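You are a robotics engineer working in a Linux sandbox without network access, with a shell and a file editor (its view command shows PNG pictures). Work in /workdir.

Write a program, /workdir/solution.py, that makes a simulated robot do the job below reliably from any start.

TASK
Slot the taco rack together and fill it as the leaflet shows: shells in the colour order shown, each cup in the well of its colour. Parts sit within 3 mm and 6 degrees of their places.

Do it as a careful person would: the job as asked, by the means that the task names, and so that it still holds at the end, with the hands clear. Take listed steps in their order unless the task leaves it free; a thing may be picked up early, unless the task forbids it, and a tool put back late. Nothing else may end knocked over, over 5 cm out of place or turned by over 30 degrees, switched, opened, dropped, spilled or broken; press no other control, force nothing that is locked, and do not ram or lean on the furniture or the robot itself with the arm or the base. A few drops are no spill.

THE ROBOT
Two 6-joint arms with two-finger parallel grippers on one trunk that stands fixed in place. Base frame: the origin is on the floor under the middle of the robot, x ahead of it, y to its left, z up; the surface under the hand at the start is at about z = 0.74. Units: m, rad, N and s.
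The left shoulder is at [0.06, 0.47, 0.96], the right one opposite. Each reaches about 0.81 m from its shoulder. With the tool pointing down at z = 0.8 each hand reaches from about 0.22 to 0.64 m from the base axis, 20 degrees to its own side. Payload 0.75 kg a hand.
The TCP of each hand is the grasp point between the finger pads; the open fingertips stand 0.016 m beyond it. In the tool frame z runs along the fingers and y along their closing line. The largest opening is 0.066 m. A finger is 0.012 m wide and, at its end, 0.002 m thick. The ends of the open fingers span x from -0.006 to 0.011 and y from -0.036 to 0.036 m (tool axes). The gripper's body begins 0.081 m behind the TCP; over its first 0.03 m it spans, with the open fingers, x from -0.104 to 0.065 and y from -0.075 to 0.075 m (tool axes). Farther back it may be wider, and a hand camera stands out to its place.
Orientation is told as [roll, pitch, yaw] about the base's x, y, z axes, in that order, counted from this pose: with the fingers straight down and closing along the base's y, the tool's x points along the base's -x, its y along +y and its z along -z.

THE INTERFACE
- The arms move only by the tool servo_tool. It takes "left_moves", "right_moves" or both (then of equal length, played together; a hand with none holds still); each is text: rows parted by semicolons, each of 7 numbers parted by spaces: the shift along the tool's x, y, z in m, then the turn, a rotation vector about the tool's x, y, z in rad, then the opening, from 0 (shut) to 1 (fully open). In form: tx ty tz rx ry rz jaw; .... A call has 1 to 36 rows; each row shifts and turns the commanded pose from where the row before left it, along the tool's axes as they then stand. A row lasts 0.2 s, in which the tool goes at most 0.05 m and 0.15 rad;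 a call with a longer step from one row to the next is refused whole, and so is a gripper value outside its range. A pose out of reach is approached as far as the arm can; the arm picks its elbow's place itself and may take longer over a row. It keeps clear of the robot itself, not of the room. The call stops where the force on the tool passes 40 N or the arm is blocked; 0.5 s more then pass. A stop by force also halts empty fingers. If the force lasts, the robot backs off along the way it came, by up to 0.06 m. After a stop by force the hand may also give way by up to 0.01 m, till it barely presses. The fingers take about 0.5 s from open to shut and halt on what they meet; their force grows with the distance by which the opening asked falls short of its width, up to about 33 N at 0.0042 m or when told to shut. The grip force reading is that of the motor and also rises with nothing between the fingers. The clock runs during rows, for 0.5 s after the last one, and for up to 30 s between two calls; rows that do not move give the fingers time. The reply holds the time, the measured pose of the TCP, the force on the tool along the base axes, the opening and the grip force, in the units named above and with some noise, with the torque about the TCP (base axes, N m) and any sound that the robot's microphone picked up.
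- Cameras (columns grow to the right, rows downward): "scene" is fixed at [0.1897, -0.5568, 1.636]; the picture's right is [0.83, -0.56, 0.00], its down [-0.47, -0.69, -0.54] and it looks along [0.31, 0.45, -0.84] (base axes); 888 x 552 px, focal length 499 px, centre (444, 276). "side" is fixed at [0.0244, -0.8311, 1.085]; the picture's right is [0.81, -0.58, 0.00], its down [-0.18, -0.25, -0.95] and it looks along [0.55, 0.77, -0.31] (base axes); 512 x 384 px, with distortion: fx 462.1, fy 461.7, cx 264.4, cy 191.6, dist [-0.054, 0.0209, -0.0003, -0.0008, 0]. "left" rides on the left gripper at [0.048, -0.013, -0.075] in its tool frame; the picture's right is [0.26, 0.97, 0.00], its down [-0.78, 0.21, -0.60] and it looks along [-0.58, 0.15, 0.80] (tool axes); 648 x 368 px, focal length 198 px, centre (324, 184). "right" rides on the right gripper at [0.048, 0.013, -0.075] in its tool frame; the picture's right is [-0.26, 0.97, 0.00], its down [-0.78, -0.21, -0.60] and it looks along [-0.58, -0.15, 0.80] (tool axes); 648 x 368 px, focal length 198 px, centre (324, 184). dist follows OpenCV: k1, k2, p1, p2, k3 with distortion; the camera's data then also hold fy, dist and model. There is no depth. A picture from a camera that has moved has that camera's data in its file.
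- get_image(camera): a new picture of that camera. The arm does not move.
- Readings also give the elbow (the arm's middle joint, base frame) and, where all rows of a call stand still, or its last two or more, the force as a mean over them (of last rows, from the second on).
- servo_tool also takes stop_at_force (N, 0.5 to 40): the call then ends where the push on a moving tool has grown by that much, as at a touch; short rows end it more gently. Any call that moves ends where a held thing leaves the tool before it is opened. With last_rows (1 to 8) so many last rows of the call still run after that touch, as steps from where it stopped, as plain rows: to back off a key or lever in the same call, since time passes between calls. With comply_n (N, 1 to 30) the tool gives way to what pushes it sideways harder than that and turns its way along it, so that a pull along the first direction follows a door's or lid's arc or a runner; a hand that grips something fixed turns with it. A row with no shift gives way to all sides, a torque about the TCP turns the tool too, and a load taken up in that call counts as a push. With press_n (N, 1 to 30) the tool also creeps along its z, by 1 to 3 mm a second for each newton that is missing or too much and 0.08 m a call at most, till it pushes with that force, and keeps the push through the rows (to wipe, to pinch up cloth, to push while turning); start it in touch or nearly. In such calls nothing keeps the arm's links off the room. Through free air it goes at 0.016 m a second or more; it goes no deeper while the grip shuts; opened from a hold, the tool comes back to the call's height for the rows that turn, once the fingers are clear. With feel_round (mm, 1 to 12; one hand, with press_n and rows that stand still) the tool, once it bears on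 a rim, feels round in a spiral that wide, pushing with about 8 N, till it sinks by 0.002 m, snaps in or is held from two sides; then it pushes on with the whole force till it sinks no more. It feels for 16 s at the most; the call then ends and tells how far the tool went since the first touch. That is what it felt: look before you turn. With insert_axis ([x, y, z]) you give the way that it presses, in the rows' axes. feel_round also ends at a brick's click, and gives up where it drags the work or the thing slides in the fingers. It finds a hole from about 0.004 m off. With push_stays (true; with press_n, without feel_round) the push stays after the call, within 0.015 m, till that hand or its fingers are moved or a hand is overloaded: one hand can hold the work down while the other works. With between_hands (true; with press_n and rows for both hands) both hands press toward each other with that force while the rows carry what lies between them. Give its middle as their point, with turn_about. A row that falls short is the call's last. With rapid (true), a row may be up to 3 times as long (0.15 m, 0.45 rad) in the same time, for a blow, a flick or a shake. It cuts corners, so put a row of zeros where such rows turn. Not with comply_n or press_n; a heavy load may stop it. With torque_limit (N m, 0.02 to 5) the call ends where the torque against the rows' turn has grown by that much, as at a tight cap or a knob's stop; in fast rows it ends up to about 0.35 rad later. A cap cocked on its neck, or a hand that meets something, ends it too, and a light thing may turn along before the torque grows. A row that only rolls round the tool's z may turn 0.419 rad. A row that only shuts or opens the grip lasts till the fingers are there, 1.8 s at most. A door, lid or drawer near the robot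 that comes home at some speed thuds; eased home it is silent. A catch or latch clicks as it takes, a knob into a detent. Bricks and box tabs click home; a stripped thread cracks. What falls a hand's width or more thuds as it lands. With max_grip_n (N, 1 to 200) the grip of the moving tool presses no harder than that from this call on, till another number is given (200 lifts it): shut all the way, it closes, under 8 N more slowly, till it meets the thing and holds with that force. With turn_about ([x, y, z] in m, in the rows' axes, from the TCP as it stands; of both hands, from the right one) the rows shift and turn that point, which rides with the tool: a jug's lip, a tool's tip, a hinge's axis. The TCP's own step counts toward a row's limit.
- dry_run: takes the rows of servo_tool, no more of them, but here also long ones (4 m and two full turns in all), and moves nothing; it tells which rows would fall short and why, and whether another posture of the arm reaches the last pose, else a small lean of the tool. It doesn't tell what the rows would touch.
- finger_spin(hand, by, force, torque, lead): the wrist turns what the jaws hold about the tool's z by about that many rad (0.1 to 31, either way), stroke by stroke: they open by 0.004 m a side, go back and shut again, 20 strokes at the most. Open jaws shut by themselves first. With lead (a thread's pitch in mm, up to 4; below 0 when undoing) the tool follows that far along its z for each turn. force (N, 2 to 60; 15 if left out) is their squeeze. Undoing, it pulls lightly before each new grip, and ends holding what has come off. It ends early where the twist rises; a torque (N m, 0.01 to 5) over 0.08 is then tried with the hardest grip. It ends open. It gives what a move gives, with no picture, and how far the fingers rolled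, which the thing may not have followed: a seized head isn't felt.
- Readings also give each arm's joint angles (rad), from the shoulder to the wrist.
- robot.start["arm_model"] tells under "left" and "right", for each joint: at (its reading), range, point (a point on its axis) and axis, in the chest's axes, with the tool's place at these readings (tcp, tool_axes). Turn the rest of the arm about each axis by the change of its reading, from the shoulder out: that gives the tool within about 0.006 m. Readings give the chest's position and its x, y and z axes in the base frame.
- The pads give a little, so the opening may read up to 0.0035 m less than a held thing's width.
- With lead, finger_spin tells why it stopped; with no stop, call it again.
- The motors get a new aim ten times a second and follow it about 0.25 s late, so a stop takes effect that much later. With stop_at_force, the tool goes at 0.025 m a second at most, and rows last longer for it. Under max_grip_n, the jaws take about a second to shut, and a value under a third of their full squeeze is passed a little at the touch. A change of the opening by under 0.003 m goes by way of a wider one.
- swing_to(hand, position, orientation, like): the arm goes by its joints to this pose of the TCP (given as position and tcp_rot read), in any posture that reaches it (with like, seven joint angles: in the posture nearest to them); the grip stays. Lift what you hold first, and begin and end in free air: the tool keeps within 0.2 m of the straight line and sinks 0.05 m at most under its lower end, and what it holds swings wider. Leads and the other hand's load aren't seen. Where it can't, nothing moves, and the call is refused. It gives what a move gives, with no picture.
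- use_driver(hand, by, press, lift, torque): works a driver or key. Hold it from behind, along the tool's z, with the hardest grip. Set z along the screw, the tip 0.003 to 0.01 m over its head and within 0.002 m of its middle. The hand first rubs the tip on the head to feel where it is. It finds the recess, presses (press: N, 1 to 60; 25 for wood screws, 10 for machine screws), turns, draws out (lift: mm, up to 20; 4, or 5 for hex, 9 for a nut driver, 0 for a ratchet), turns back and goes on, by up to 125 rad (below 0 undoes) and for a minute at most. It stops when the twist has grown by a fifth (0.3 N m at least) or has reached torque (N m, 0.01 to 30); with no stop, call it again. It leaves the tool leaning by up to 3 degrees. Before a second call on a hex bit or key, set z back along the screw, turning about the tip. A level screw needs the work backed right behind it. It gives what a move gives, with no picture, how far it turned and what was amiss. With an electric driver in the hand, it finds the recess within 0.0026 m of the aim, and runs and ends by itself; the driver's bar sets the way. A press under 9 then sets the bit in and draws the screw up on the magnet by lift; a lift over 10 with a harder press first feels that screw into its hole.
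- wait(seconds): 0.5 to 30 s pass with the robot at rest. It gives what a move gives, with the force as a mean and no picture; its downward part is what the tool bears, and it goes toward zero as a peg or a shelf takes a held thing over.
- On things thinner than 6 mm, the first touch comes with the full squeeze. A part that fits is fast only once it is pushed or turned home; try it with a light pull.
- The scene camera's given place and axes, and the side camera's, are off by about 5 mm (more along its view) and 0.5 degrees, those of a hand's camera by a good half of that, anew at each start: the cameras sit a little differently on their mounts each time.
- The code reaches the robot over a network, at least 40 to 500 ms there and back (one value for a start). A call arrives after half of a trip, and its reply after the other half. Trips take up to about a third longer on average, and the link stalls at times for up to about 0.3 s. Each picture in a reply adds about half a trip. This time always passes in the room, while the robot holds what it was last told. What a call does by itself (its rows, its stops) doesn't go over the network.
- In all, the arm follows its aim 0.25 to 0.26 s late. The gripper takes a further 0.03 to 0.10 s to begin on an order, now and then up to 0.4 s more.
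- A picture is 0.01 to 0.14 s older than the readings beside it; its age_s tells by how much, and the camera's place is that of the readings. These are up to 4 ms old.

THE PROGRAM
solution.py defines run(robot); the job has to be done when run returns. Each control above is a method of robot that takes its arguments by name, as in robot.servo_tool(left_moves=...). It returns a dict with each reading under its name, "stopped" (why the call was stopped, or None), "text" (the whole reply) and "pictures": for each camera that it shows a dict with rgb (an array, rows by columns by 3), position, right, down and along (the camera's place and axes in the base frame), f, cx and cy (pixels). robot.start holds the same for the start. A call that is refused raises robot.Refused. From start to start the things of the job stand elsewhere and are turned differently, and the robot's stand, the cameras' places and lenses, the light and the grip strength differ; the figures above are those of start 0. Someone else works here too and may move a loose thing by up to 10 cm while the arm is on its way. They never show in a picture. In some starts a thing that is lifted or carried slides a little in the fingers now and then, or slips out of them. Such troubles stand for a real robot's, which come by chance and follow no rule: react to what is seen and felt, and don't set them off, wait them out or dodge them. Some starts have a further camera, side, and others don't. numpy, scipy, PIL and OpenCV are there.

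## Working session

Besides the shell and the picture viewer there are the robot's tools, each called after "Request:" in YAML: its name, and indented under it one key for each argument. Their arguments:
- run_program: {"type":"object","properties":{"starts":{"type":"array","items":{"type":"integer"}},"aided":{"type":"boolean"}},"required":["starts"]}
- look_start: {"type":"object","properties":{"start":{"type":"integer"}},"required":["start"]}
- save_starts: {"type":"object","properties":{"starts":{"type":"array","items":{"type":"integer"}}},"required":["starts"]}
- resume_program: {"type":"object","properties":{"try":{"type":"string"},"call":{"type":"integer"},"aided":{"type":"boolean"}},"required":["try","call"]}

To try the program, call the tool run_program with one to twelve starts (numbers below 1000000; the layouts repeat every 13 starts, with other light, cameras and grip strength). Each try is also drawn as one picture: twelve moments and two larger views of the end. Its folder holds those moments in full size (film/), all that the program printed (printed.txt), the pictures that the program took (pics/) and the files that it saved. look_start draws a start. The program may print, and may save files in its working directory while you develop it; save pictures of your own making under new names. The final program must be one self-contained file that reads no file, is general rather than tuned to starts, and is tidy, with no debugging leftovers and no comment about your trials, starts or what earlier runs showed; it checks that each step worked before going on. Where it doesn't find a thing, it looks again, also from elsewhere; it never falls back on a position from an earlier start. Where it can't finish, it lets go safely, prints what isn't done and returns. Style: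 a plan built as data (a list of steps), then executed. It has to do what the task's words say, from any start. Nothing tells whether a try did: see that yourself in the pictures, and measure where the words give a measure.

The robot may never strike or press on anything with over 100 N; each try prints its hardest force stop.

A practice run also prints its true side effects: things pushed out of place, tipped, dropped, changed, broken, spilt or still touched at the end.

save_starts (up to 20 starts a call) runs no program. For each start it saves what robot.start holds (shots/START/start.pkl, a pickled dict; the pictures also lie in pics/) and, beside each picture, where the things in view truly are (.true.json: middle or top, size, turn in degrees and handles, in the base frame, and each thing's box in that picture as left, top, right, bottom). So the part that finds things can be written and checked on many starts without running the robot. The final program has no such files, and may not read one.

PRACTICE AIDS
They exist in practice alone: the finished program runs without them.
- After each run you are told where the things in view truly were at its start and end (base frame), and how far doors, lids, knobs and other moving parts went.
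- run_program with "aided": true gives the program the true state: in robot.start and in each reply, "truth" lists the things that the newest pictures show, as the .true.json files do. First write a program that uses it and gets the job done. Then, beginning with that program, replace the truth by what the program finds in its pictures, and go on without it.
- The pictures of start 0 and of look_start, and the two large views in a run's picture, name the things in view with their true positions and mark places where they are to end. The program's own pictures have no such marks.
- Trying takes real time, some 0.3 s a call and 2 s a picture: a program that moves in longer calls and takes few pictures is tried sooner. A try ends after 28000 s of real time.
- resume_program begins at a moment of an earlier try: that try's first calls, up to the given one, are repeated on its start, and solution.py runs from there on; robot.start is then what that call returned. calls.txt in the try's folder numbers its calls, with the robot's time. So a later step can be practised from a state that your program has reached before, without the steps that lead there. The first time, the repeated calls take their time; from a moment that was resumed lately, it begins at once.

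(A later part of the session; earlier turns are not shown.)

Request:
run_program:
  starts: [241,250,251,252,253,254,255,256,257,258,259]
  aided: false

```text
start 241: the program ran to its end; ended at 1443 s after 636 calls; force stops 0; side effects: none; picture: runs/045_start241/film.png
truly, at the start (base frame, m): taco board middle [0.43, 0.017, 0.749], turned 6.0 degrees; cross foot middle [0.433, 0.231, 0.767], turned -78.0 degrees; notched rail middle [0.418, 0.299, 0.768], turned 12.0 degrees; cross foot middle [0.44, 0.196, 0.767], turned -78.0 degrees; notched rail middle [0.425, 0.265, 0.768], turned 12.0 degrees; taco shell middle [0.628, -0.449, 0.771], turned 63.0 degrees; taco shell middle [0.673, -0.29, 0.771], turned 87.0 degrees; taco shell middle [0.502, -0.281, 0.771], turned 92.0 degrees; taco shell middle [0.426, -0.408, 0.771], turned -123.0 degrees; guacamole cup middle [0.497, -0.199, 0.76], turned -17.0 degrees; salsa cup middle [0.339, -0.226, 0.76], turned 157.0 degrees; slotted holder middle [0.429, 0.248, 0.751], turned -78.0 degrees
truly, at the end (base frame, m): taco board middle [0.338, -0.106, 0.749], turned 87.0 degrees; cross foot middle [0.343, -0.03, 0.772], turned -93.0 degrees; notched rail middle [0.306, -0.141, 0.78], turned 86.0 degrees; cross foot middle [0.329, -0.256, 0.772], turned -93.0 degrees; notched rail middle [0.366, -0.145, 0.78], turned 86.0 degrees; taco shell middle [0.336, -0.117, 0.803], turned 86.0 degrees; taco shell middle [0.34, -0.067, 0.803], turned 87.0 degrees; taco shell middle [0.331, -0.218, 0.803], turned 87.0 degrees; taco shell middle [0.334, -0.167, 0.803], turned -93.0 degrees; guacamole cup middle [0.381, 0.02, 0.771], turned 24.0 degrees; salsa cup middle [0.311, 0.024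, 0.771], turned 170.0 degrees; slotted holder middle [0.428, 0.249, 0.751], turned -77.0 degrees; turntable middle [0.525, -0.615, 0.759], turned -90.0 degrees; crank middle [0.38, 0.768, 0.795], turned -90.0 degrees
set in a purple shell in bay 2: the purple shell has been moved
The taco rack is built and filled.

start 250: the program ran to its end; ended at 1671 s after 760 calls; force stops 0; side effects: none; picture: runs/045_start250/film.png
truly, at the start (base frame, m): taco board middle [0.593, -0.04, 0.749], turned -99.0 degrees; cross foot middle [0.534, 0.221, 0.767], turned -65.0 degrees; notched rail middle [0.505, 0.284, 0.768], turned 25.0 degrees; cross foot middle [0.549, 0.189, 0.767], turned -65.0 degrees; notched rail middle [0.519, 0.252, 0.768], turned 25.0 degrees; taco shell middle [0.789, -0.425, 0.771], turned 135.0 degrees; taco shell middle [0.733, -0.286, 0.771], turned -83.0 degrees; taco shell middle [0.535, -0.291, 0.771], turned -86.0 degrees; taco shell middle [0.428, -0.403, 0.771], turned 66.0 degrees; guacamole cup middle [0.363, -0.121, 0.76], turned -16.0 degrees; salsa cup middle [0.416, 0.005, 0.76], turned 52.0 degrees; slotted holder middle [0.527, 0.237, 0.751], turned -65.0 degrees
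truly, at the end (base frame, m): taco board middle [0.359, -0.139, 0.749], turned -110.0 degrees; cross foot middle [0.333, -0.213, 0.772], turned -110.0 degrees; notched rail middle [0.4, -0.117, 0.78], turned -110.0 degrees; cross foot middle [0.409, 0.0, 0.772], turned -110.0 degrees; notched rail middle [0.342, -0.096, 0.78], turned -110.0 degrees; taco shell middle [0.363, -0.13, 0.803], turned 70.0 degrees; taco shell middle [0.346, -0.175, 0.803], turned -109.0 degrees; taco shell middle [0.397, -0.036, 0.803], turned -109.0 degrees; taco shell middle [0.379, -0.084, 0.803], turned -110.0 degrees; guacamole cup middle [0.284, -0.248, 0.771], turned 86.0 degrees; salsa cup middle [0.35, -0.271, 0.771], turned -130.0 degrees; slotted holder middle [0.525, 0.241, 0.751], turned -65.0 degrees; turntable middle [0.525, -0.615, 0.759], turned -90.0 degrees; crank middle [0.38, 0.768, 0.795], turned -90.0 degrees
The taco rack is built and filled.

start 251: the program ran to its end; ended at 1392 s after 619 calls; force stops 0; side effects: none; picture: runs/045_start251/film.png
truly, at the start (base frame, m): taco board middle [0.594, -0.055, 0.749], turned 85.0 degrees; cross foot middle [0.457, 0.241, 0.767], turned -110.0 degrees; notched rail middle [0.481, 0.307, 0.768], turned -20.0 degrees; cross foot middle [0.446, 0.208, 0.767], turned -110.0 degrees; notched rail middle [0.469, 0.274, 0.768], turned -20.0 degrees; taco shell middle [0.401, -0.274, 0.771], turned -179.0 degrees; taco shell middle [0.645, -0.378, 0.771], turned -108.0 degrees; taco shell middle [0.328, -0.058, 0.771], turned -169.0 degrees; taco shell middle [0.599, -0.285, 0.771], turned -86.0 degrees; guacamole cup middle [0.442, 0.106, 0.76], turned 164.0 degrees; salsa cup middle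 [0.439, -0.103, 0.76], turned -33.0 degrees; slotted holder middle [0.463, 0.258, 0.751], turned -110.0 degrees
truly, at the end (base frame, m): taco board middle [0.363, -0.078, 0.749], turned 58.0 degrees; cross foot middle [0.404, -0.013, 0.772], turned -123.0 degrees; notched rail middle [0.318, -0.092, 0.78], turned 58.0 degrees; cross foot middle [0.283, -0.204, 0.772], turned -122.0 degrees; notched rail middle [0.369, -0.125, 0.78], turned 58.0 degrees; taco shell middle [0.305, -0.172, 0.803], turned -123.0 degrees; taco shell middle [0.383, -0.045, 0.803], turned -122.0 degrees; taco shell middle [0.357, -0.088, 0.803], turned -123.0 degrees; taco shell middle [0.331, -0.13, 0.803], turned 58.0 degrees; guacamole cup middle [0.462, 0.011, 0.771], turned -140.0 degrees; salsa cup middle [0.402, 0.048, 0.771], turned 40.0 degrees; slotted holder middle [0.463, 0.258, 0.751], turned -110.0 degrees; turntable middle [0.525, -0.615, 0.759], turned -90.0 degrees; crank middle [0.38, 0.768, 0.795], turned -90.0 degrees
set in a purple shell in bay 4: the purple shell has been moved
The taco rack is built and filled.

start 252: the program ran to its end; ended at 1431 s after 677 calls; force stops 0; side effects: none; picture: runs/045_start252/film.png
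truly, at the start (base frame, m): taco board middle [0.543, -0.087, 0.749], turned -77.0 degrees; cross foot middle [0.551, 0.184, 0.767], turned -89.0 degrees; notched rail middle [0.55, 0.254, 0.768], turned 1.0 degrees; cross foot middle [0.552, 0.149, 0.767], turned -89.0 degrees; notched rail middle [0.551, 0.219, 0.768], turned 1.0 degrees; taco shell middle [0.688, -0.524, 0.771], turned 176.0 degrees; taco shell middle [0.728, -0.364, 0.771], turned -96.0 degrees; taco shell middle [0.578, -0.451, 0.771], turned -109.0 degrees; taco shell middle [0.394, -0.393, 0.771], turned 38.0 degrees; guacamole cup middle [0.332, -0.16, 0.76], turned -108.0 degrees; salsa cup middle [0.353, -0.068, 0.76], turned -55.0 degrees; turntable middle [0.525, -0.665, 0.759], turned -90.0 degrees; carousel foot middle [0.505, -0.91, 0.779], turned -90.0 degrees; slotted holder middle [0.551, 0.202, 0.751], turned -89.0 degrees; salsa pot middle [0.445, -1.05, 0.766], turned 0.0 degrees; bearing ring middle [0.66, -0.795, 0.745], turned 0.0 degrees
truly, at the end (base frame, m): taco board middle [0.457, -0.159, 0.749], turned -76.0 degrees; cross foot middle [0.421, -0.014, 0.772], turned 104.0 degrees; notched rail middle [0.477, -0.116, 0.78], turned -76.0 degrees; cross foot middle [0.476, -0.234, 0.772], turned -76.0 degrees; notched rail middle [0.42, -0.131, 0.78], turned -76.0 degrees; taco shell middle [0.454, -0.149, 0.803], turned -76.0 degrees; taco shell middle [0.467, -0.198, 0.803], turned -75.0 degrees; taco shell middle [0.431, -0.052, 0.803], turned -76.0 degrees; taco shell middle [0.442, -0.099, 0.803], turned 104.0 degrees; guacamole cup middle [0.455, -0.292, 0.771], turned -138.0 degrees; salsa cup middle [0.522, -0.274, 0.771], turned -130.0 degrees
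set in a yellow shell in bay 3: the yellow shell would not go in
set in the green cup: the green cup has been moved
The taco rack is built and filled.

start 253: the program ran to its end; ended at 1479 s after 611 calls; force stops 0; side effects: none; picture: runs/045_start253/film.png
truly, at the start (base frame, m): taco board middle [0.527, -0.012, 0.749], turned -89.0 degrees; cross foot middle [0.553, 0.345, 0.767], turned -90.0 degrees; notched rail middle [0.552, 0.415, 0.768], turned 0.0 degrees; cross foot middle [0.553, 0.31, 0.767], turned -90.0 degrees; notched rail middle [0.552, 0.38, 0.768], turned 0.0 degrees; taco shell middle [0.54, -0.362, 0.771], turned 83.0 degrees; taco shell middle [0.714, -0.289, 0.771], turned 3.0 degrees; taco shell middle [0.516, -0.245, 0.771], turned -91.0 degrees; taco shell middle [0.326, -0.121, 0.771], turned 71.0 degrees; guacamole cup middle [0.365, 0.043, 0.76], turned 114.0 degrees; salsa cup middle [0.396, 0.277, 0.76], turned 75.0 degrees; slotted holder middle [0.553, 0.362, 0.751], turned -90.0 degrees
truly, at the end (base frame, m): taco board middle [0.379, -0.006, 0.749], turned 151.0 degrees; cross foot middle [0.312, 0.032, 0.772], turned 151.0 degrees; notched rail middle [0.396, -0.05, 0.78], turned 151.0 degrees; cross foot middle [0.51, -0.078, 0.772], turned 151.0 degrees; notched rail middle [0.426, 0.003, 0.78], turned 151.0 degrees; taco shell middle [0.388, -0.01, 0.803], turned 151.0 degrees; taco shell middle [0.346, 0.014, 0.803], turned -29.0 degrees; taco shell middle [0.476, -0.06, 0.803], turned -29.0 degrees; taco shell middle [0.432, -0.037, 0.803], turned 151.0 degrees; guacamole cup middle [0.285, 0.088, 0.771], turned 11.0 degrees; salsa cup middle [0.25, 0.026, 0.771], turned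 -118.0 degrees; turntable middle [0.525, -0.515, 0.759], turned -90.0 degrees; slotted holder middle [0.552, 0.363, 0.751], turned -90.0 degrees
The taco rack is built and filled.

start 254: the program ran to its end; ended at 1358 s after 553 calls; force stops 0; side effects: none; picture: runs/045_start254/film.png
truly, at the start (base frame, m): taco board middle [0.43, 0.017, 0.749], turned 6.0 degrees; cross foot middle [0.433, 0.231, 0.767], turned -78.0 degrees; notched rail middle [0.418, 0.299, 0.768], turned 12.0 degrees; cross foot middle [0.44, 0.196, 0.767], turned -78.0 degrees; notched rail middle [0.425, 0.265, 0.768], turned 12.0 degrees; taco shell middle [0.628, -0.449, 0.771], turned 63.0 degrees; taco shell middle [0.673, -0.29, 0.771], turned 87.0 degrees; taco shell middle [0.502, -0.281, 0.771], turned 92.0 degrees; taco shell middle [0.426, -0.408, 0.771], turned -123.0 degrees; guacamole cup middle [0.497, -0.199, 0.76], turned -17.0 degrees; salsa cup middle [0.339, -0.226, 0.76], turned 157.0 degrees; slotted holder middle [0.429, 0.248, 0.751], turned -78.0 degrees; taco rack leaflet middle [0.764, -0.008, 0.873], turned -100.0 degrees
truly, at the end (base frame, m): taco board middle [0.33, -0.106, 0.749], turned 86.0 degrees; cross foot middle [0.335, -0.03, 0.772], turned -94.0 degrees; notched rail middle [0.297, -0.14, 0.78], turned 86.0 degrees; cross foot middle [0.319, -0.255, 0.772], turned -94.0 degrees; notched rail middle [0.357, -0.145, 0.78], turned 86.0 degrees; taco shell middle [0.329, -0.118, 0.803], turned 86.0 degrees; taco shell middle [0.332, -0.068, 0.803], turned 86.0 degrees; taco shell middle [0.322, -0.217, 0.803], turned 87.0 degrees; taco shell middle [0.326, -0.167, 0.803], turned -94.0 degrees; guacamole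 cup middle [0.374, 0.019, 0.771], turned 10.0 degrees; salsa cup middle [0.303, 0.024, 0.771], turned 168.0 degrees; slotted holder middle [0.428, 0.253, 0.751], turned -77.0 degrees; turntable middle [0.525, -0.615, 0.759], turned -90.0 degrees
set in the outer cross foot: the cross foot does not sit well
The taco rack is built and filled.

start 255: the program ran to its end; ended at 776 s after 316 calls; force stops 0; side effects: none; picture: runs/045_start255/film.png
truly, at the start (base frame, m): taco board middle [0.583, -0.089, 0.749], turned -98.0 degrees; cross foot middle [0.518, 0.205, 0.767], turned -58.0 degrees; notched rail middle [0.481, 0.265, 0.768], turned 32.0 degrees; cross foot middle [0.536, 0.176, 0.767], turned -58.0 degrees; notched rail middle [0.499, 0.235, 0.768], turned 32.0 degrees; taco shell middle [0.671, -0.513, 0.771], turned 10.0 degrees; taco shell middle [0.669, -0.351, 0.771], turned 87.0 degrees; taco shell middle [0.475, -0.349, 0.771], turned -93.0 degrees; taco shell middle [0.318, -0.392, 0.771], turned 15.0 degrees; guacamole cup middle [0.415, -0.26, 0.76], turned 62.0 degrees; salsa cup middle [0.384, -0.04, 0.76], turned 123.0 degrees; turntable middle [0.525, -0.665, 0.759], turned -90.0 degrees; slotted holder middle [0.509, 0.22, 0.751], turned -58.0 degrees; carousel foot middle [0.505, -0.91, 0.779], turned -90.0 degrees; salsa pot middle [0.445, -1.05, 0.766], turned 0.0 degrees; bearing ring middle [0.66, -0.795, 0.745], turned 0.0 degrees
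truly, at the end (base frame, m): taco board middle [0.425, 0.022, 0.749], turned -170.0 degrees; cross foot middle [0.348, 0.008, 0.772], turned -170.0 degrees; notched rail middle [0.478, 0.267, 0.768], turned 32.0 degrees; cross foot middle [0.57, 0.049, 0.772], turned -170.0 degrees; notched rail middle [0.454, 0.058, 0.78], turned 11.0 degrees; taco shell middle [0.671, -0.513, 0.771], turned 10.0 degrees; taco shell middle [0.669, -0.351, 0.771], turned 87.0 degrees; taco shell middle [0.475, -0.349, 0.771], turned -93.0 degrees; taco shell middle [0.318, -0.392, 0.771], turned 15.0 degrees; guacamole cup middle [0.415, -0.26, 0.76], turned 62.0 degrees; salsa cup middle [0.315, -0.218, 0.76], turned -131.0 degrees; crank middle [0.38, 0.718, 0.795], turned -90.0 degrees; slotted holder middle [0.506, 0.223, 0.751], turned -58.0 degrees; crank holder middle [0.36, 0.745, 0.786], turned -90.0 degrees
set in the second rail: the holder is not where it was
set in the second rail: not found: holder
set in the second rail: not found: holder
set in the second rail: not found: holder
set in the second rail: not found: holder
set in the second rail: not found: holder
set in the second rail: not found: holder
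set in the second rail: not found: holder
Not done: set in the second rail; slide the board to where the rack can be filled; set in a yellow shell in bay 1; set in a yellow shell in bay 3; set in a purple shell in bay 2; set in a purple shell in bay 4; set in the red cup; set in the green cup; check a yellow shell in bay 1; check a yellow shell in bay 3; check a purple shell in bay 2; check a purple shell in bay 4; check the red cup; check the green cup; recheck a yellow shell in bay 1; recheck a yellow shell in bay 3; recheck a purple shell in bay 2; recheck a purple shell in bay 4; recheck the red cup; recheck the green cup; take the hands away

start 256: the program ran to its end; ended at 1200 s after 542 calls; force stops 0; side effects: none; picture: runs/045_start256/film.png
truly, at the start (base frame, m): taco board middle [0.59, -0.06, 0.749], turned -82.0 degrees; cross foot middle [0.504, 0.257, 0.767], turned -107.0 degrees; notched rail middle [0.524, 0.324, 0.768], turned -17.0 degrees; cross foot middle [0.494, 0.223, 0.767], turned -107.0 degrees; notched rail middle [0.514, 0.29, 0.768], turned -17.0 degrees; taco shell middle [0.702, -0.399, 0.771], turned -67.0 degrees; taco shell middle [0.626, -0.293, 0.771], turned -94.0 degrees; taco shell middle [0.317, -0.073, 0.771], turned 7.0 degrees; taco shell middle [0.454, -0.424, 0.771], turned 71.0 degrees; guacamole cup middle [0.436, -0.245, 0.76], turned 70.0 degrees; salsa cup middle [0.435, 0.127, 0.76], turned 74.0 degrees; slotted holder middle [0.509, 0.273, 0.751], turned -107.0 degrees
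truly, at the end (base frame, m): taco board middle [0.312, 0.091, 0.749], turned -80.0 degrees; cross foot middle [0.325, 0.015, 0.772], turned 100.0 degrees; notched rail middle [0.336, 0.131, 0.78], turned -80.0 degrees; cross foot middle [0.287, 0.238, 0.772], turned 100.0 degrees; notched rail middle [0.276, 0.121, 0.78], turned -80.0 degrees; taco shell middle [0.309, 0.102, 0.803], turned -80.0 degrees; taco shell middle [0.301, 0.151, 0.803], turned -80.0 degrees; taco shell middle [0.293, 0.2, 0.803], turned -81.0 degrees; taco shell middle [0.319, 0.053, 0.803], turned 100.0 degrees; guacamole cup middle [0.298, -0.041, 0.771], turned 35.0 degrees; salsa cup middle [0.367, -0.03, 0.771], turned 10.0 degrees; slotted holder middle [0.509, 0.274, 0.751], turned -107.0 degrees; turntable middle [0.525, -0.615, 0.759], turned -90.0 degrees; crank middle [0.38, 0.768, 0.795], turned -90.0 degrees
The taco rack is built and filled.

start 257: the program ran to its end; ended at 1150 s after 503 calls; force stops 0; side effects: none; picture: runs/045_start257/film.png
truly, at the start (base frame, m): taco board middle [0.548, -0.047, 0.749], turned -92.0 degrees; cross foot middle [0.439, 0.242, 0.767], turned -63.0 degrees; notched rail middle [0.407, 0.305, 0.768], turned 27.0 degrees; cross foot middle [0.455, 0.211, 0.767], turned -63.0 degrees; notched rail middle [0.423, 0.274, 0.768], turned 27.0 degrees; taco shell middle [0.589, -0.429, 0.771], turned -169.0 degrees; taco shell middle [0.684, -0.307, 0.771], turned 89.0 degrees; taco shell middle [0.349, -0.391, 0.771], turned -169.0 degrees; taco shell middle [0.348, -0.198, 0.771], turned 68.0 degrees; guacamole cup middle [0.446, -0.34, 0.76], turned 2.0 degrees; salsa cup middle [0.395, -0.007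, 0.76], turned -53.0 degrees; slotted holder middle [0.431, 0.258, 0.751], turned -63.0 degrees
truly, at the end (base frame, m): taco board middle [0.432, -0.076, 0.749], turned 137.0 degrees; cross foot middle [0.376, -0.023, 0.772], turned 137.0 degrees; notched rail middle [0.439, -0.122, 0.78], turned -43.0 degrees; cross foot middle [0.541, -0.177, 0.772], turned 137.0 degrees; notched rail middle [0.479, -0.078, 0.78], turned -43.0 degrees; taco shell middle [0.512, -0.151, 0.803], turned -43.0 degrees; taco shell middle [0.403, -0.05, 0.803], turned 138.0 degrees; taco shell middle [0.441, -0.082, 0.803], turned 138.0 degrees; taco shell middle [0.476, -0.118, 0.803], turned 138.0 degrees; guacamole cup middle [0.362, 0.037, 0.771], turned -71.0 degrees; salsa cup middle [0.315, -0.014, 0.771], turned 54.0 degrees; slotted holder middle [0.426, 0.266, 0.751], turned -62.0 degrees; turntable middle [0.525, -0.615, 0.759], turned -90.0 degrees; crank middle [0.38, 0.768, 0.795], turned -90.0 degrees
The taco rack is built and filled.

start 258: the program ran to its end; ended at 1477 s after 652 calls; force stops 0; side effects: none; picture: runs/045_start258/film.png
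truly, at the start (base frame, m): taco board middle [0.6, 0.082, 0.749], turned -70.0 degrees; cross foot middle [0.502, 0.351, 0.767], turned -92.0 degrees; notched rail middle [0.505, 0.421, 0.768], turned -2.0 degrees; cross foot middle [0.501, 0.316, 0.767], turned -92.0 degrees; notched rail middle [0.504, 0.386, 0.768], turned -2.0 degrees; taco shell middle [0.605, -0.277, 0.771], turned -36.0 degrees; taco shell middle [0.63, -0.158, 0.771], turned -98.0 degrees; taco shell middle [0.324, -0.04, 0.771], turned -106.0 degrees; taco shell middle [0.436, -0.298, 0.771], turned 55.0 degrees; guacamole cup middle [0.365, 0.103, 0.76], turned -130.0 degrees; salsa cup middle [0.511, -0.152, 0.76], turned -11.0 degrees; slotted holder middle [0.503, 0.368, 0.751], turned -92.0 degrees
truly, at the end (base frame, m): taco board middle [0.365, -0.058, 0.749], turned 93.0 degrees; cross foot middle [0.361, 0.019, 0.772], turned -87.0 degrees; notched rail middle [0.337, -0.096, 0.78], turned 93.0 degrees; cross foot middle [0.373, -0.207, 0.772], turned -87.0 degrees; notched rail middle [0.397, -0.093, 0.78], turned 93.0 degrees; taco shell middle [0.366, -0.069, 0.803], turned -87.0 degrees; taco shell middle [0.363, -0.021, 0.803], turned -87.0 degrees; taco shell middle [0.37, -0.169, 0.803], turned -87.0 degrees; taco shell middle [0.368, -0.118, 0.803], turned 93.0 degrees; guacamole cup middle [0.394, 0.071, 0.771], turned 83.0 degrees; salsa cup middle [0.324, 0.068, 0.771], turned 52.0 degrees; slotted holder middle [0.503, 0.371, 0.751], turned -92.0 degrees; turntable middle [0.575, -0.465, 0.759], turned -90.0 degrees
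The taco rack is built and filled.

start 259: the program ran to its end; ended at 1493 s after 566 calls; force stops 0; side effects: none; picture: runs/045_start259/film.png
truly, at the start (base frame, m): taco board middle [0.6, -0.078, 0.749], turned -86.0 degrees; cross foot middle [0.531, 0.207, 0.767], turned -57.0 degrees; notched rail middle [0.493, 0.266, 0.768], turned 33.0 degrees; cross foot middle [0.549, 0.178, 0.767], turned -57.0 degrees; notched rail middle [0.512, 0.237, 0.768], turned 33.0 degrees; taco shell middle [0.62, -0.465, 0.771], turned -107.0 degrees; taco shell middle [0.655, -0.338, 0.771], turned 48.0 degrees; taco shell middle [0.359, -0.293, 0.771], turned 93.0 degrees; taco shell middle [0.502, -0.341, 0.771], turned -171.0 degrees; guacamole cup middle [0.402, -0.155, 0.76], turned -116.0 degrees; salsa cup middle [0.451, -0.018, 0.76], turned 68.0 degrees; slotted holder middle [0.521, 0.222, 0.751], turned -57.0 degrees
truly, at the end (base frame, m): taco board middle [0.393, -0.102, 0.749], turned 34.0 degrees; cross foot middle [0.269, -0.184, 0.772], turned -146.0 degrees; notched rail middle [0.347, -0.097, 0.78], turned 33.0 degrees; cross foot middle [0.458, -0.06, 0.772], turned -146.0 degrees; notched rail middle [0.38, -0.147, 0.78], turned 33.0 degrees; taco shell middle [0.384, -0.107, 0.803], turned 33.0 degrees; taco shell middle [0.426, -0.08, 0.803], turned -147.0 degrees; taco shell middle [0.302, -0.163, 0.803], turned -147.0 degrees; taco shell middle [0.342, -0.135, 0.803], turned -146.0 degrees; guacamole cup middle [0.519, -0.06, 0.771], turned -39.0 degrees; salsa cup middle [0.48, -0.003, 0.771], turned 12.0 degrees; slotted holder middle [0.519, 0.224, 0.751], turned -57.0 degrees; turntable middle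 [0.525, -0.615, 0.759], turned -90.0 degrees
The taco rack is built and filled.
```

```bash
cd /workdir/dev; cmp ../solution.py final_045.py && echo same file as tested; cat > e045.txt <<'EOF'
241 | 338 -106 87 | 343 -30 -93 329 -256 -93 | 306 -141 86 366 -145 86 | 336 -117 86 340 -67 87 331 -218 87 334 -167 -93 | 381 20 0 | 311 24 0
250 | 359 -139 -110 | 333 -213 -110 409 0 -110 | 400 -117 -110 342 -96 -110 | 363 -130 70 346 -175 -109 397 -36 -109 379 -84 -110 | 284 -248 0 | 350 -271 0
251 | 363 -78 58 | 404 -13 -123 283 -204 -122 | 318 -92 58 369 -125 58 | 305 -172 -123 383 -45 -122 357 -88 -123 331 -130 58 | 462 11 0 | 402 48 0
252 | 457 -159 -76 | 421 -14 104 476 -234 -76 | 477 -116 -76 420 -131 -76 | 454 -149 -76 467 -198 -75 431 -52 -76 442 -99 104 | 455 -292 0 | 522 -274 0
253 | 379 -6 151 | 312 32 151 510 -78 151 | 396 -50 151 426 3 151 | 388 -10 151 346 14 -29 476 -60 -29 432 -37 151 | 285 88 0 | 250 26 0
254 | 330 -106 86 | 335 -30 -94 319 -255 -94 | 297 -140 86 357 -145 86 | 329 -118 86 332 -68 86 322 -217 87 326 -167 -94 | 374 19 0 | 303 24 0
256 | 312 91 -80 | 325 15 100 287 238 100 | 336 131 -80 276 121 -80 | 309 102 -80 301 151 -80 293 200 -81 319 53 100 | 298 -41 0 | 367 -30 0
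257 | 432 -76 137 | 376 -23 137 541 -177 137 | 439 -122 -43 479 -78 -43 | 512 -151 -43 403 -50 138 441 -82 138 476 -118 138 | 362 37 0 | 315 -14 0
258 | 365 -58 93 | 361 19 -87 373 -207 -87 | 337 -96 93 397 -93 93 | 366 -69 -87 363 -21 -87 370 -169 -87 368 -118 93 | 394 71 0 | 324 68 0
259 | 393 -102 34 | 269 -184 -146 458 -60 -146 | 347 -97 33 380 -147 33 | 384 -107 33 426 -80 -147 302 -163 -147 342 -135 -146 | 519 -60 0 | 480 -3 0
EOF
python endchk.py e045.txt; ls ../runs/045_start250/film; ls ../runs/045_start255/pics | grep png | tail -75 | tr '\n' ' '; python - <<'EOF'
import cv2,glob,numpy as np
ims=[]
for s in (241,250,251,252,253,254,256,257,258,259):
    fs=[f for f in sorted(glob.glob('/workdir/runs/045_start%d/pics/*.png'%s)) if 'left' in f or 'right' in f]
    row=[cv2.imread(f) for f in fs[-2:]]
    for im in row: cv2.putText(im,str(s),(5,22),0,.8,(0,255,255),2)
    ims+=[cv2.resize(im,(486,276),interpolation=cv2.INTER_AREA) for im in row]
cv2.imwrite('/workdir/dev/v/a.png',np.vstack([np.hstack(ims[i:i+4]) for i in range(0,20,4)]))
EOF
```

```text
same file as tested
241 worst raw 1.7 refined 1.6 angle 1 | f0.4 f0.8 r0.5 r0.8 s1.6 s0.9 s0.9 s0.7 g0.4 c0.2 | bays [3, 4, 1, 2]
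250 worst raw 2.5 refined 2.2 angle 1 | f1.2 f1.0 r1.3 r1.0 s0.9 s1.4 s1.2 s2.2 g1.0 c1.4 | bays [3, 4, 1, 2]
251 worst raw 1.9 refined 1.6 angle 1 | f0.7 f0.2 r0.5 r0.4 s1.6 s1.1 s0.2 s0.8 g0.4 c0.9 | bays [1, 4, 3, 2]
252 worst raw 1.3 refined 1.4 angle 1 | f0.2 f0.6 r1.1 r1.0 s1.1 s1.4 s1.2 s0.7 g0.4 c1.0 | bays [3, 4, 1, 2]
253 worst raw 1.8 refined 2.0 angle 0 | f0.2 f0.3 r0.5 r0.6 s1.4 s0.8 s0.7 s2.0 g0.9 c0.5 | bays [3, 4, 1, 2]
254 worst raw 1.3 refined 0.8 angle 1 | f0.3 f0.2 r0.4 r0.6 s0.6 s0.5 s0.3 s0.8 g0.7 c0.6 | bays [3, 4, 1, 2]
256 worst raw 1.9 refined 1.2 angle 1 | f0.8 f0.1 r0.7 r0.6 s0.7 s0.5 s0.5 s1.2 g0.5 c0.2 | bays [3, 2, 1, 4]
257 worst raw 1.8 refined 1.5 angle 1 | f0.2 f0.4 r1.3 r0.3 s1.5 s1.1 s1.4 s1.1 g0.5 c0.7 | bays [1, 4, 3, 2]
258 worst raw 1.9 refined 1.5 angle 0 | f0.7 f0.4 r0.3 r0.4 s0.5 s1.5 s0.9 s1.5 g0.7 c0.2 | bays [3, 4, 1, 2]
259 worst raw 1.9 refined 1.6 angle 1 | f0.5 f0.8 r0.8 r0.5 s1.3 s0.9 s1.6 s0.9 g0.7 c1.2 | bays [3, 4, 1, 2]
00_0s.png
01_63s.png
02_127s.png
03_181s.png
04_266s.png
05_375s.png
06_583s.png
07_800s.png
08_993s.png
09_1166s.png
10_1441s.png
11_1671s.png
147_left.png 155_left.png 160_right.png 161_right.png 162_left.png 166_right.png 167_left.png 170_right.png 171_left.png 177_right.png 178_left.png 180_left.png 183_left.png 188_left.png 191_right.png 192_right.png 193_left.png 198_right.png 199_left.png 201_right.png 202_left.png 208_right.png 209_left.png 212_right.png 213_left.png 215_right.png 216_left.png 218_right.png 219_left.png 225_right.png 226_left.png 228_left.png 230_left.png 236_scene.png 239_scene.png 243_left.png 245_left.png 247_right.png 250_right.png 253_scene.png 256_scene.png 260_left.png 262_left.png 264_right.png 267_right.png 270_scene.png 273_scene.png 277_left.png 279_left.png 281_right.png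 283_right.png 287_scene.png 290_scene.png 294_left.png 296_left.png 298_right.png 300_right.png 304_scene.png 307_scene.png 311_left.png 313_left.png 315_right.png 317_right.png 321_scene.png 324_scene.png 328_left.png 330_left.png 332_right.png 334_right.png 337_scene.png 340_scene.png 344_left.png 346_left.png 348_right.png 350_right.png 
```

View /workdir/dev/v/a.png

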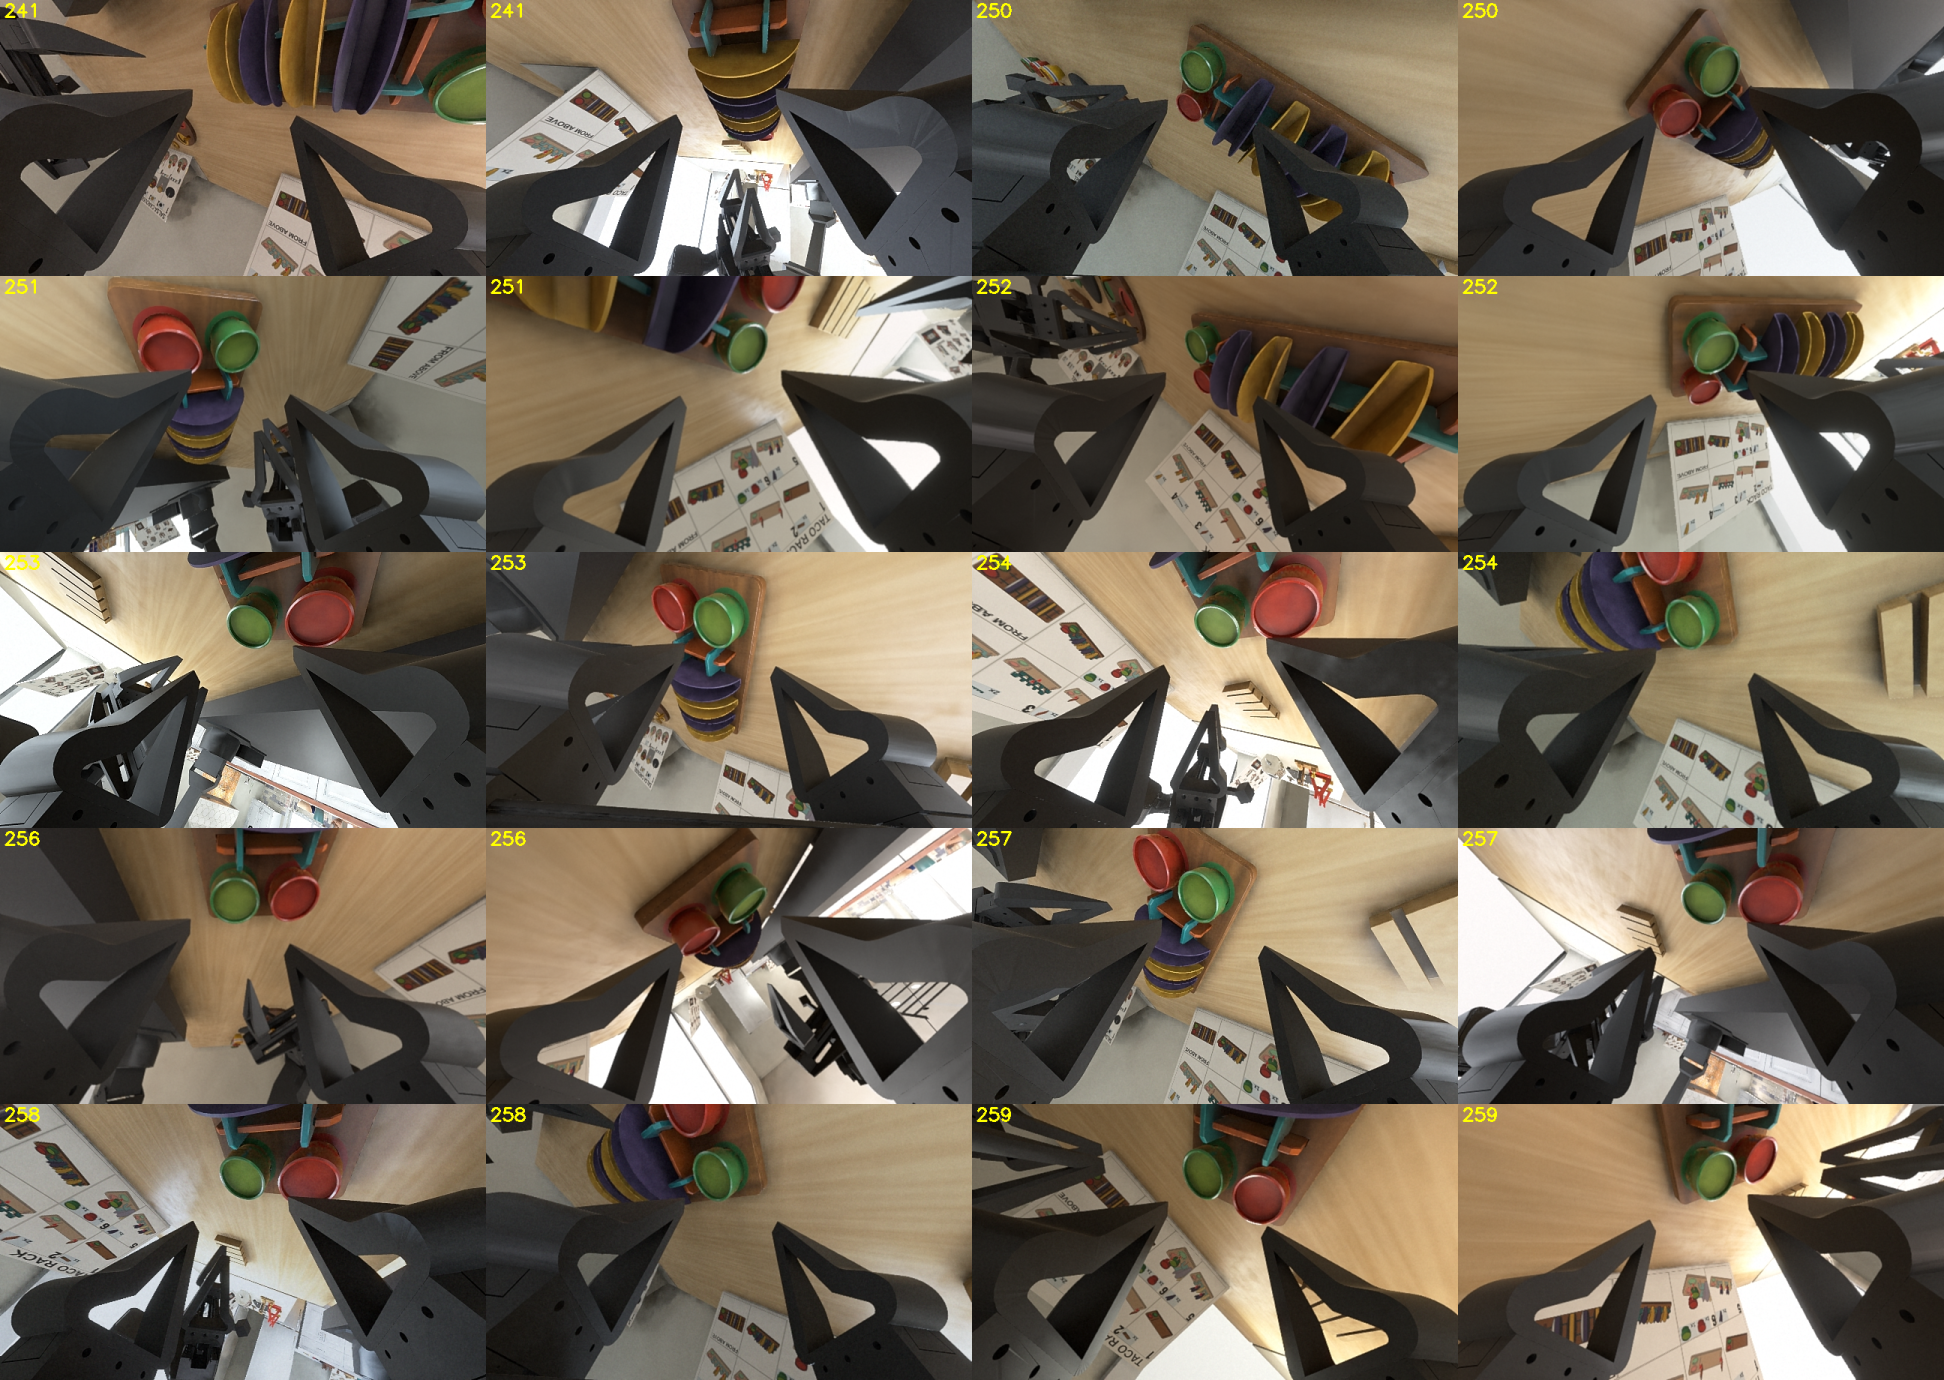

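View /workdir/runs/045_start255/film.png

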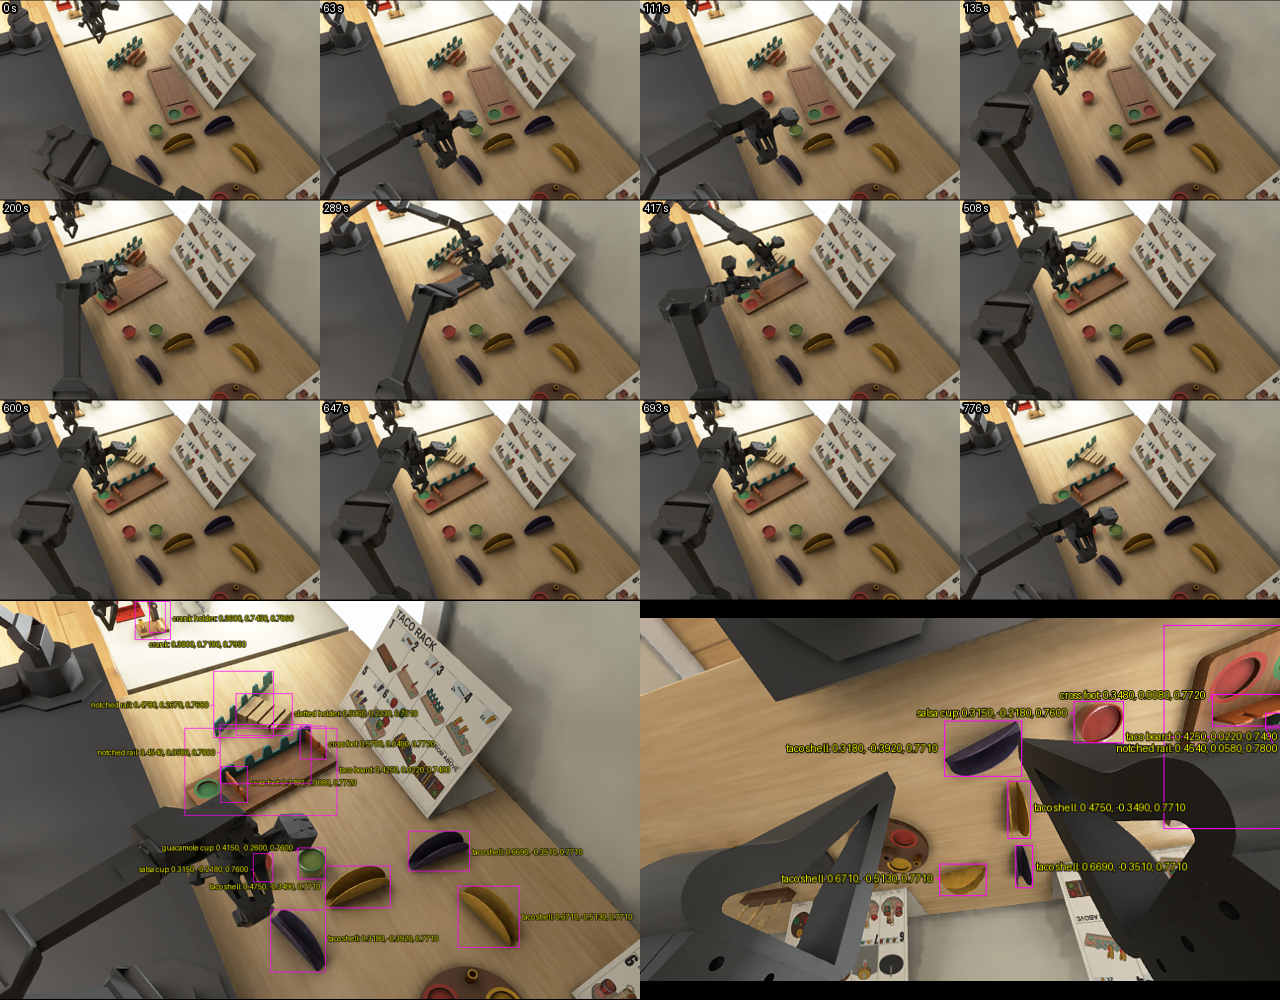

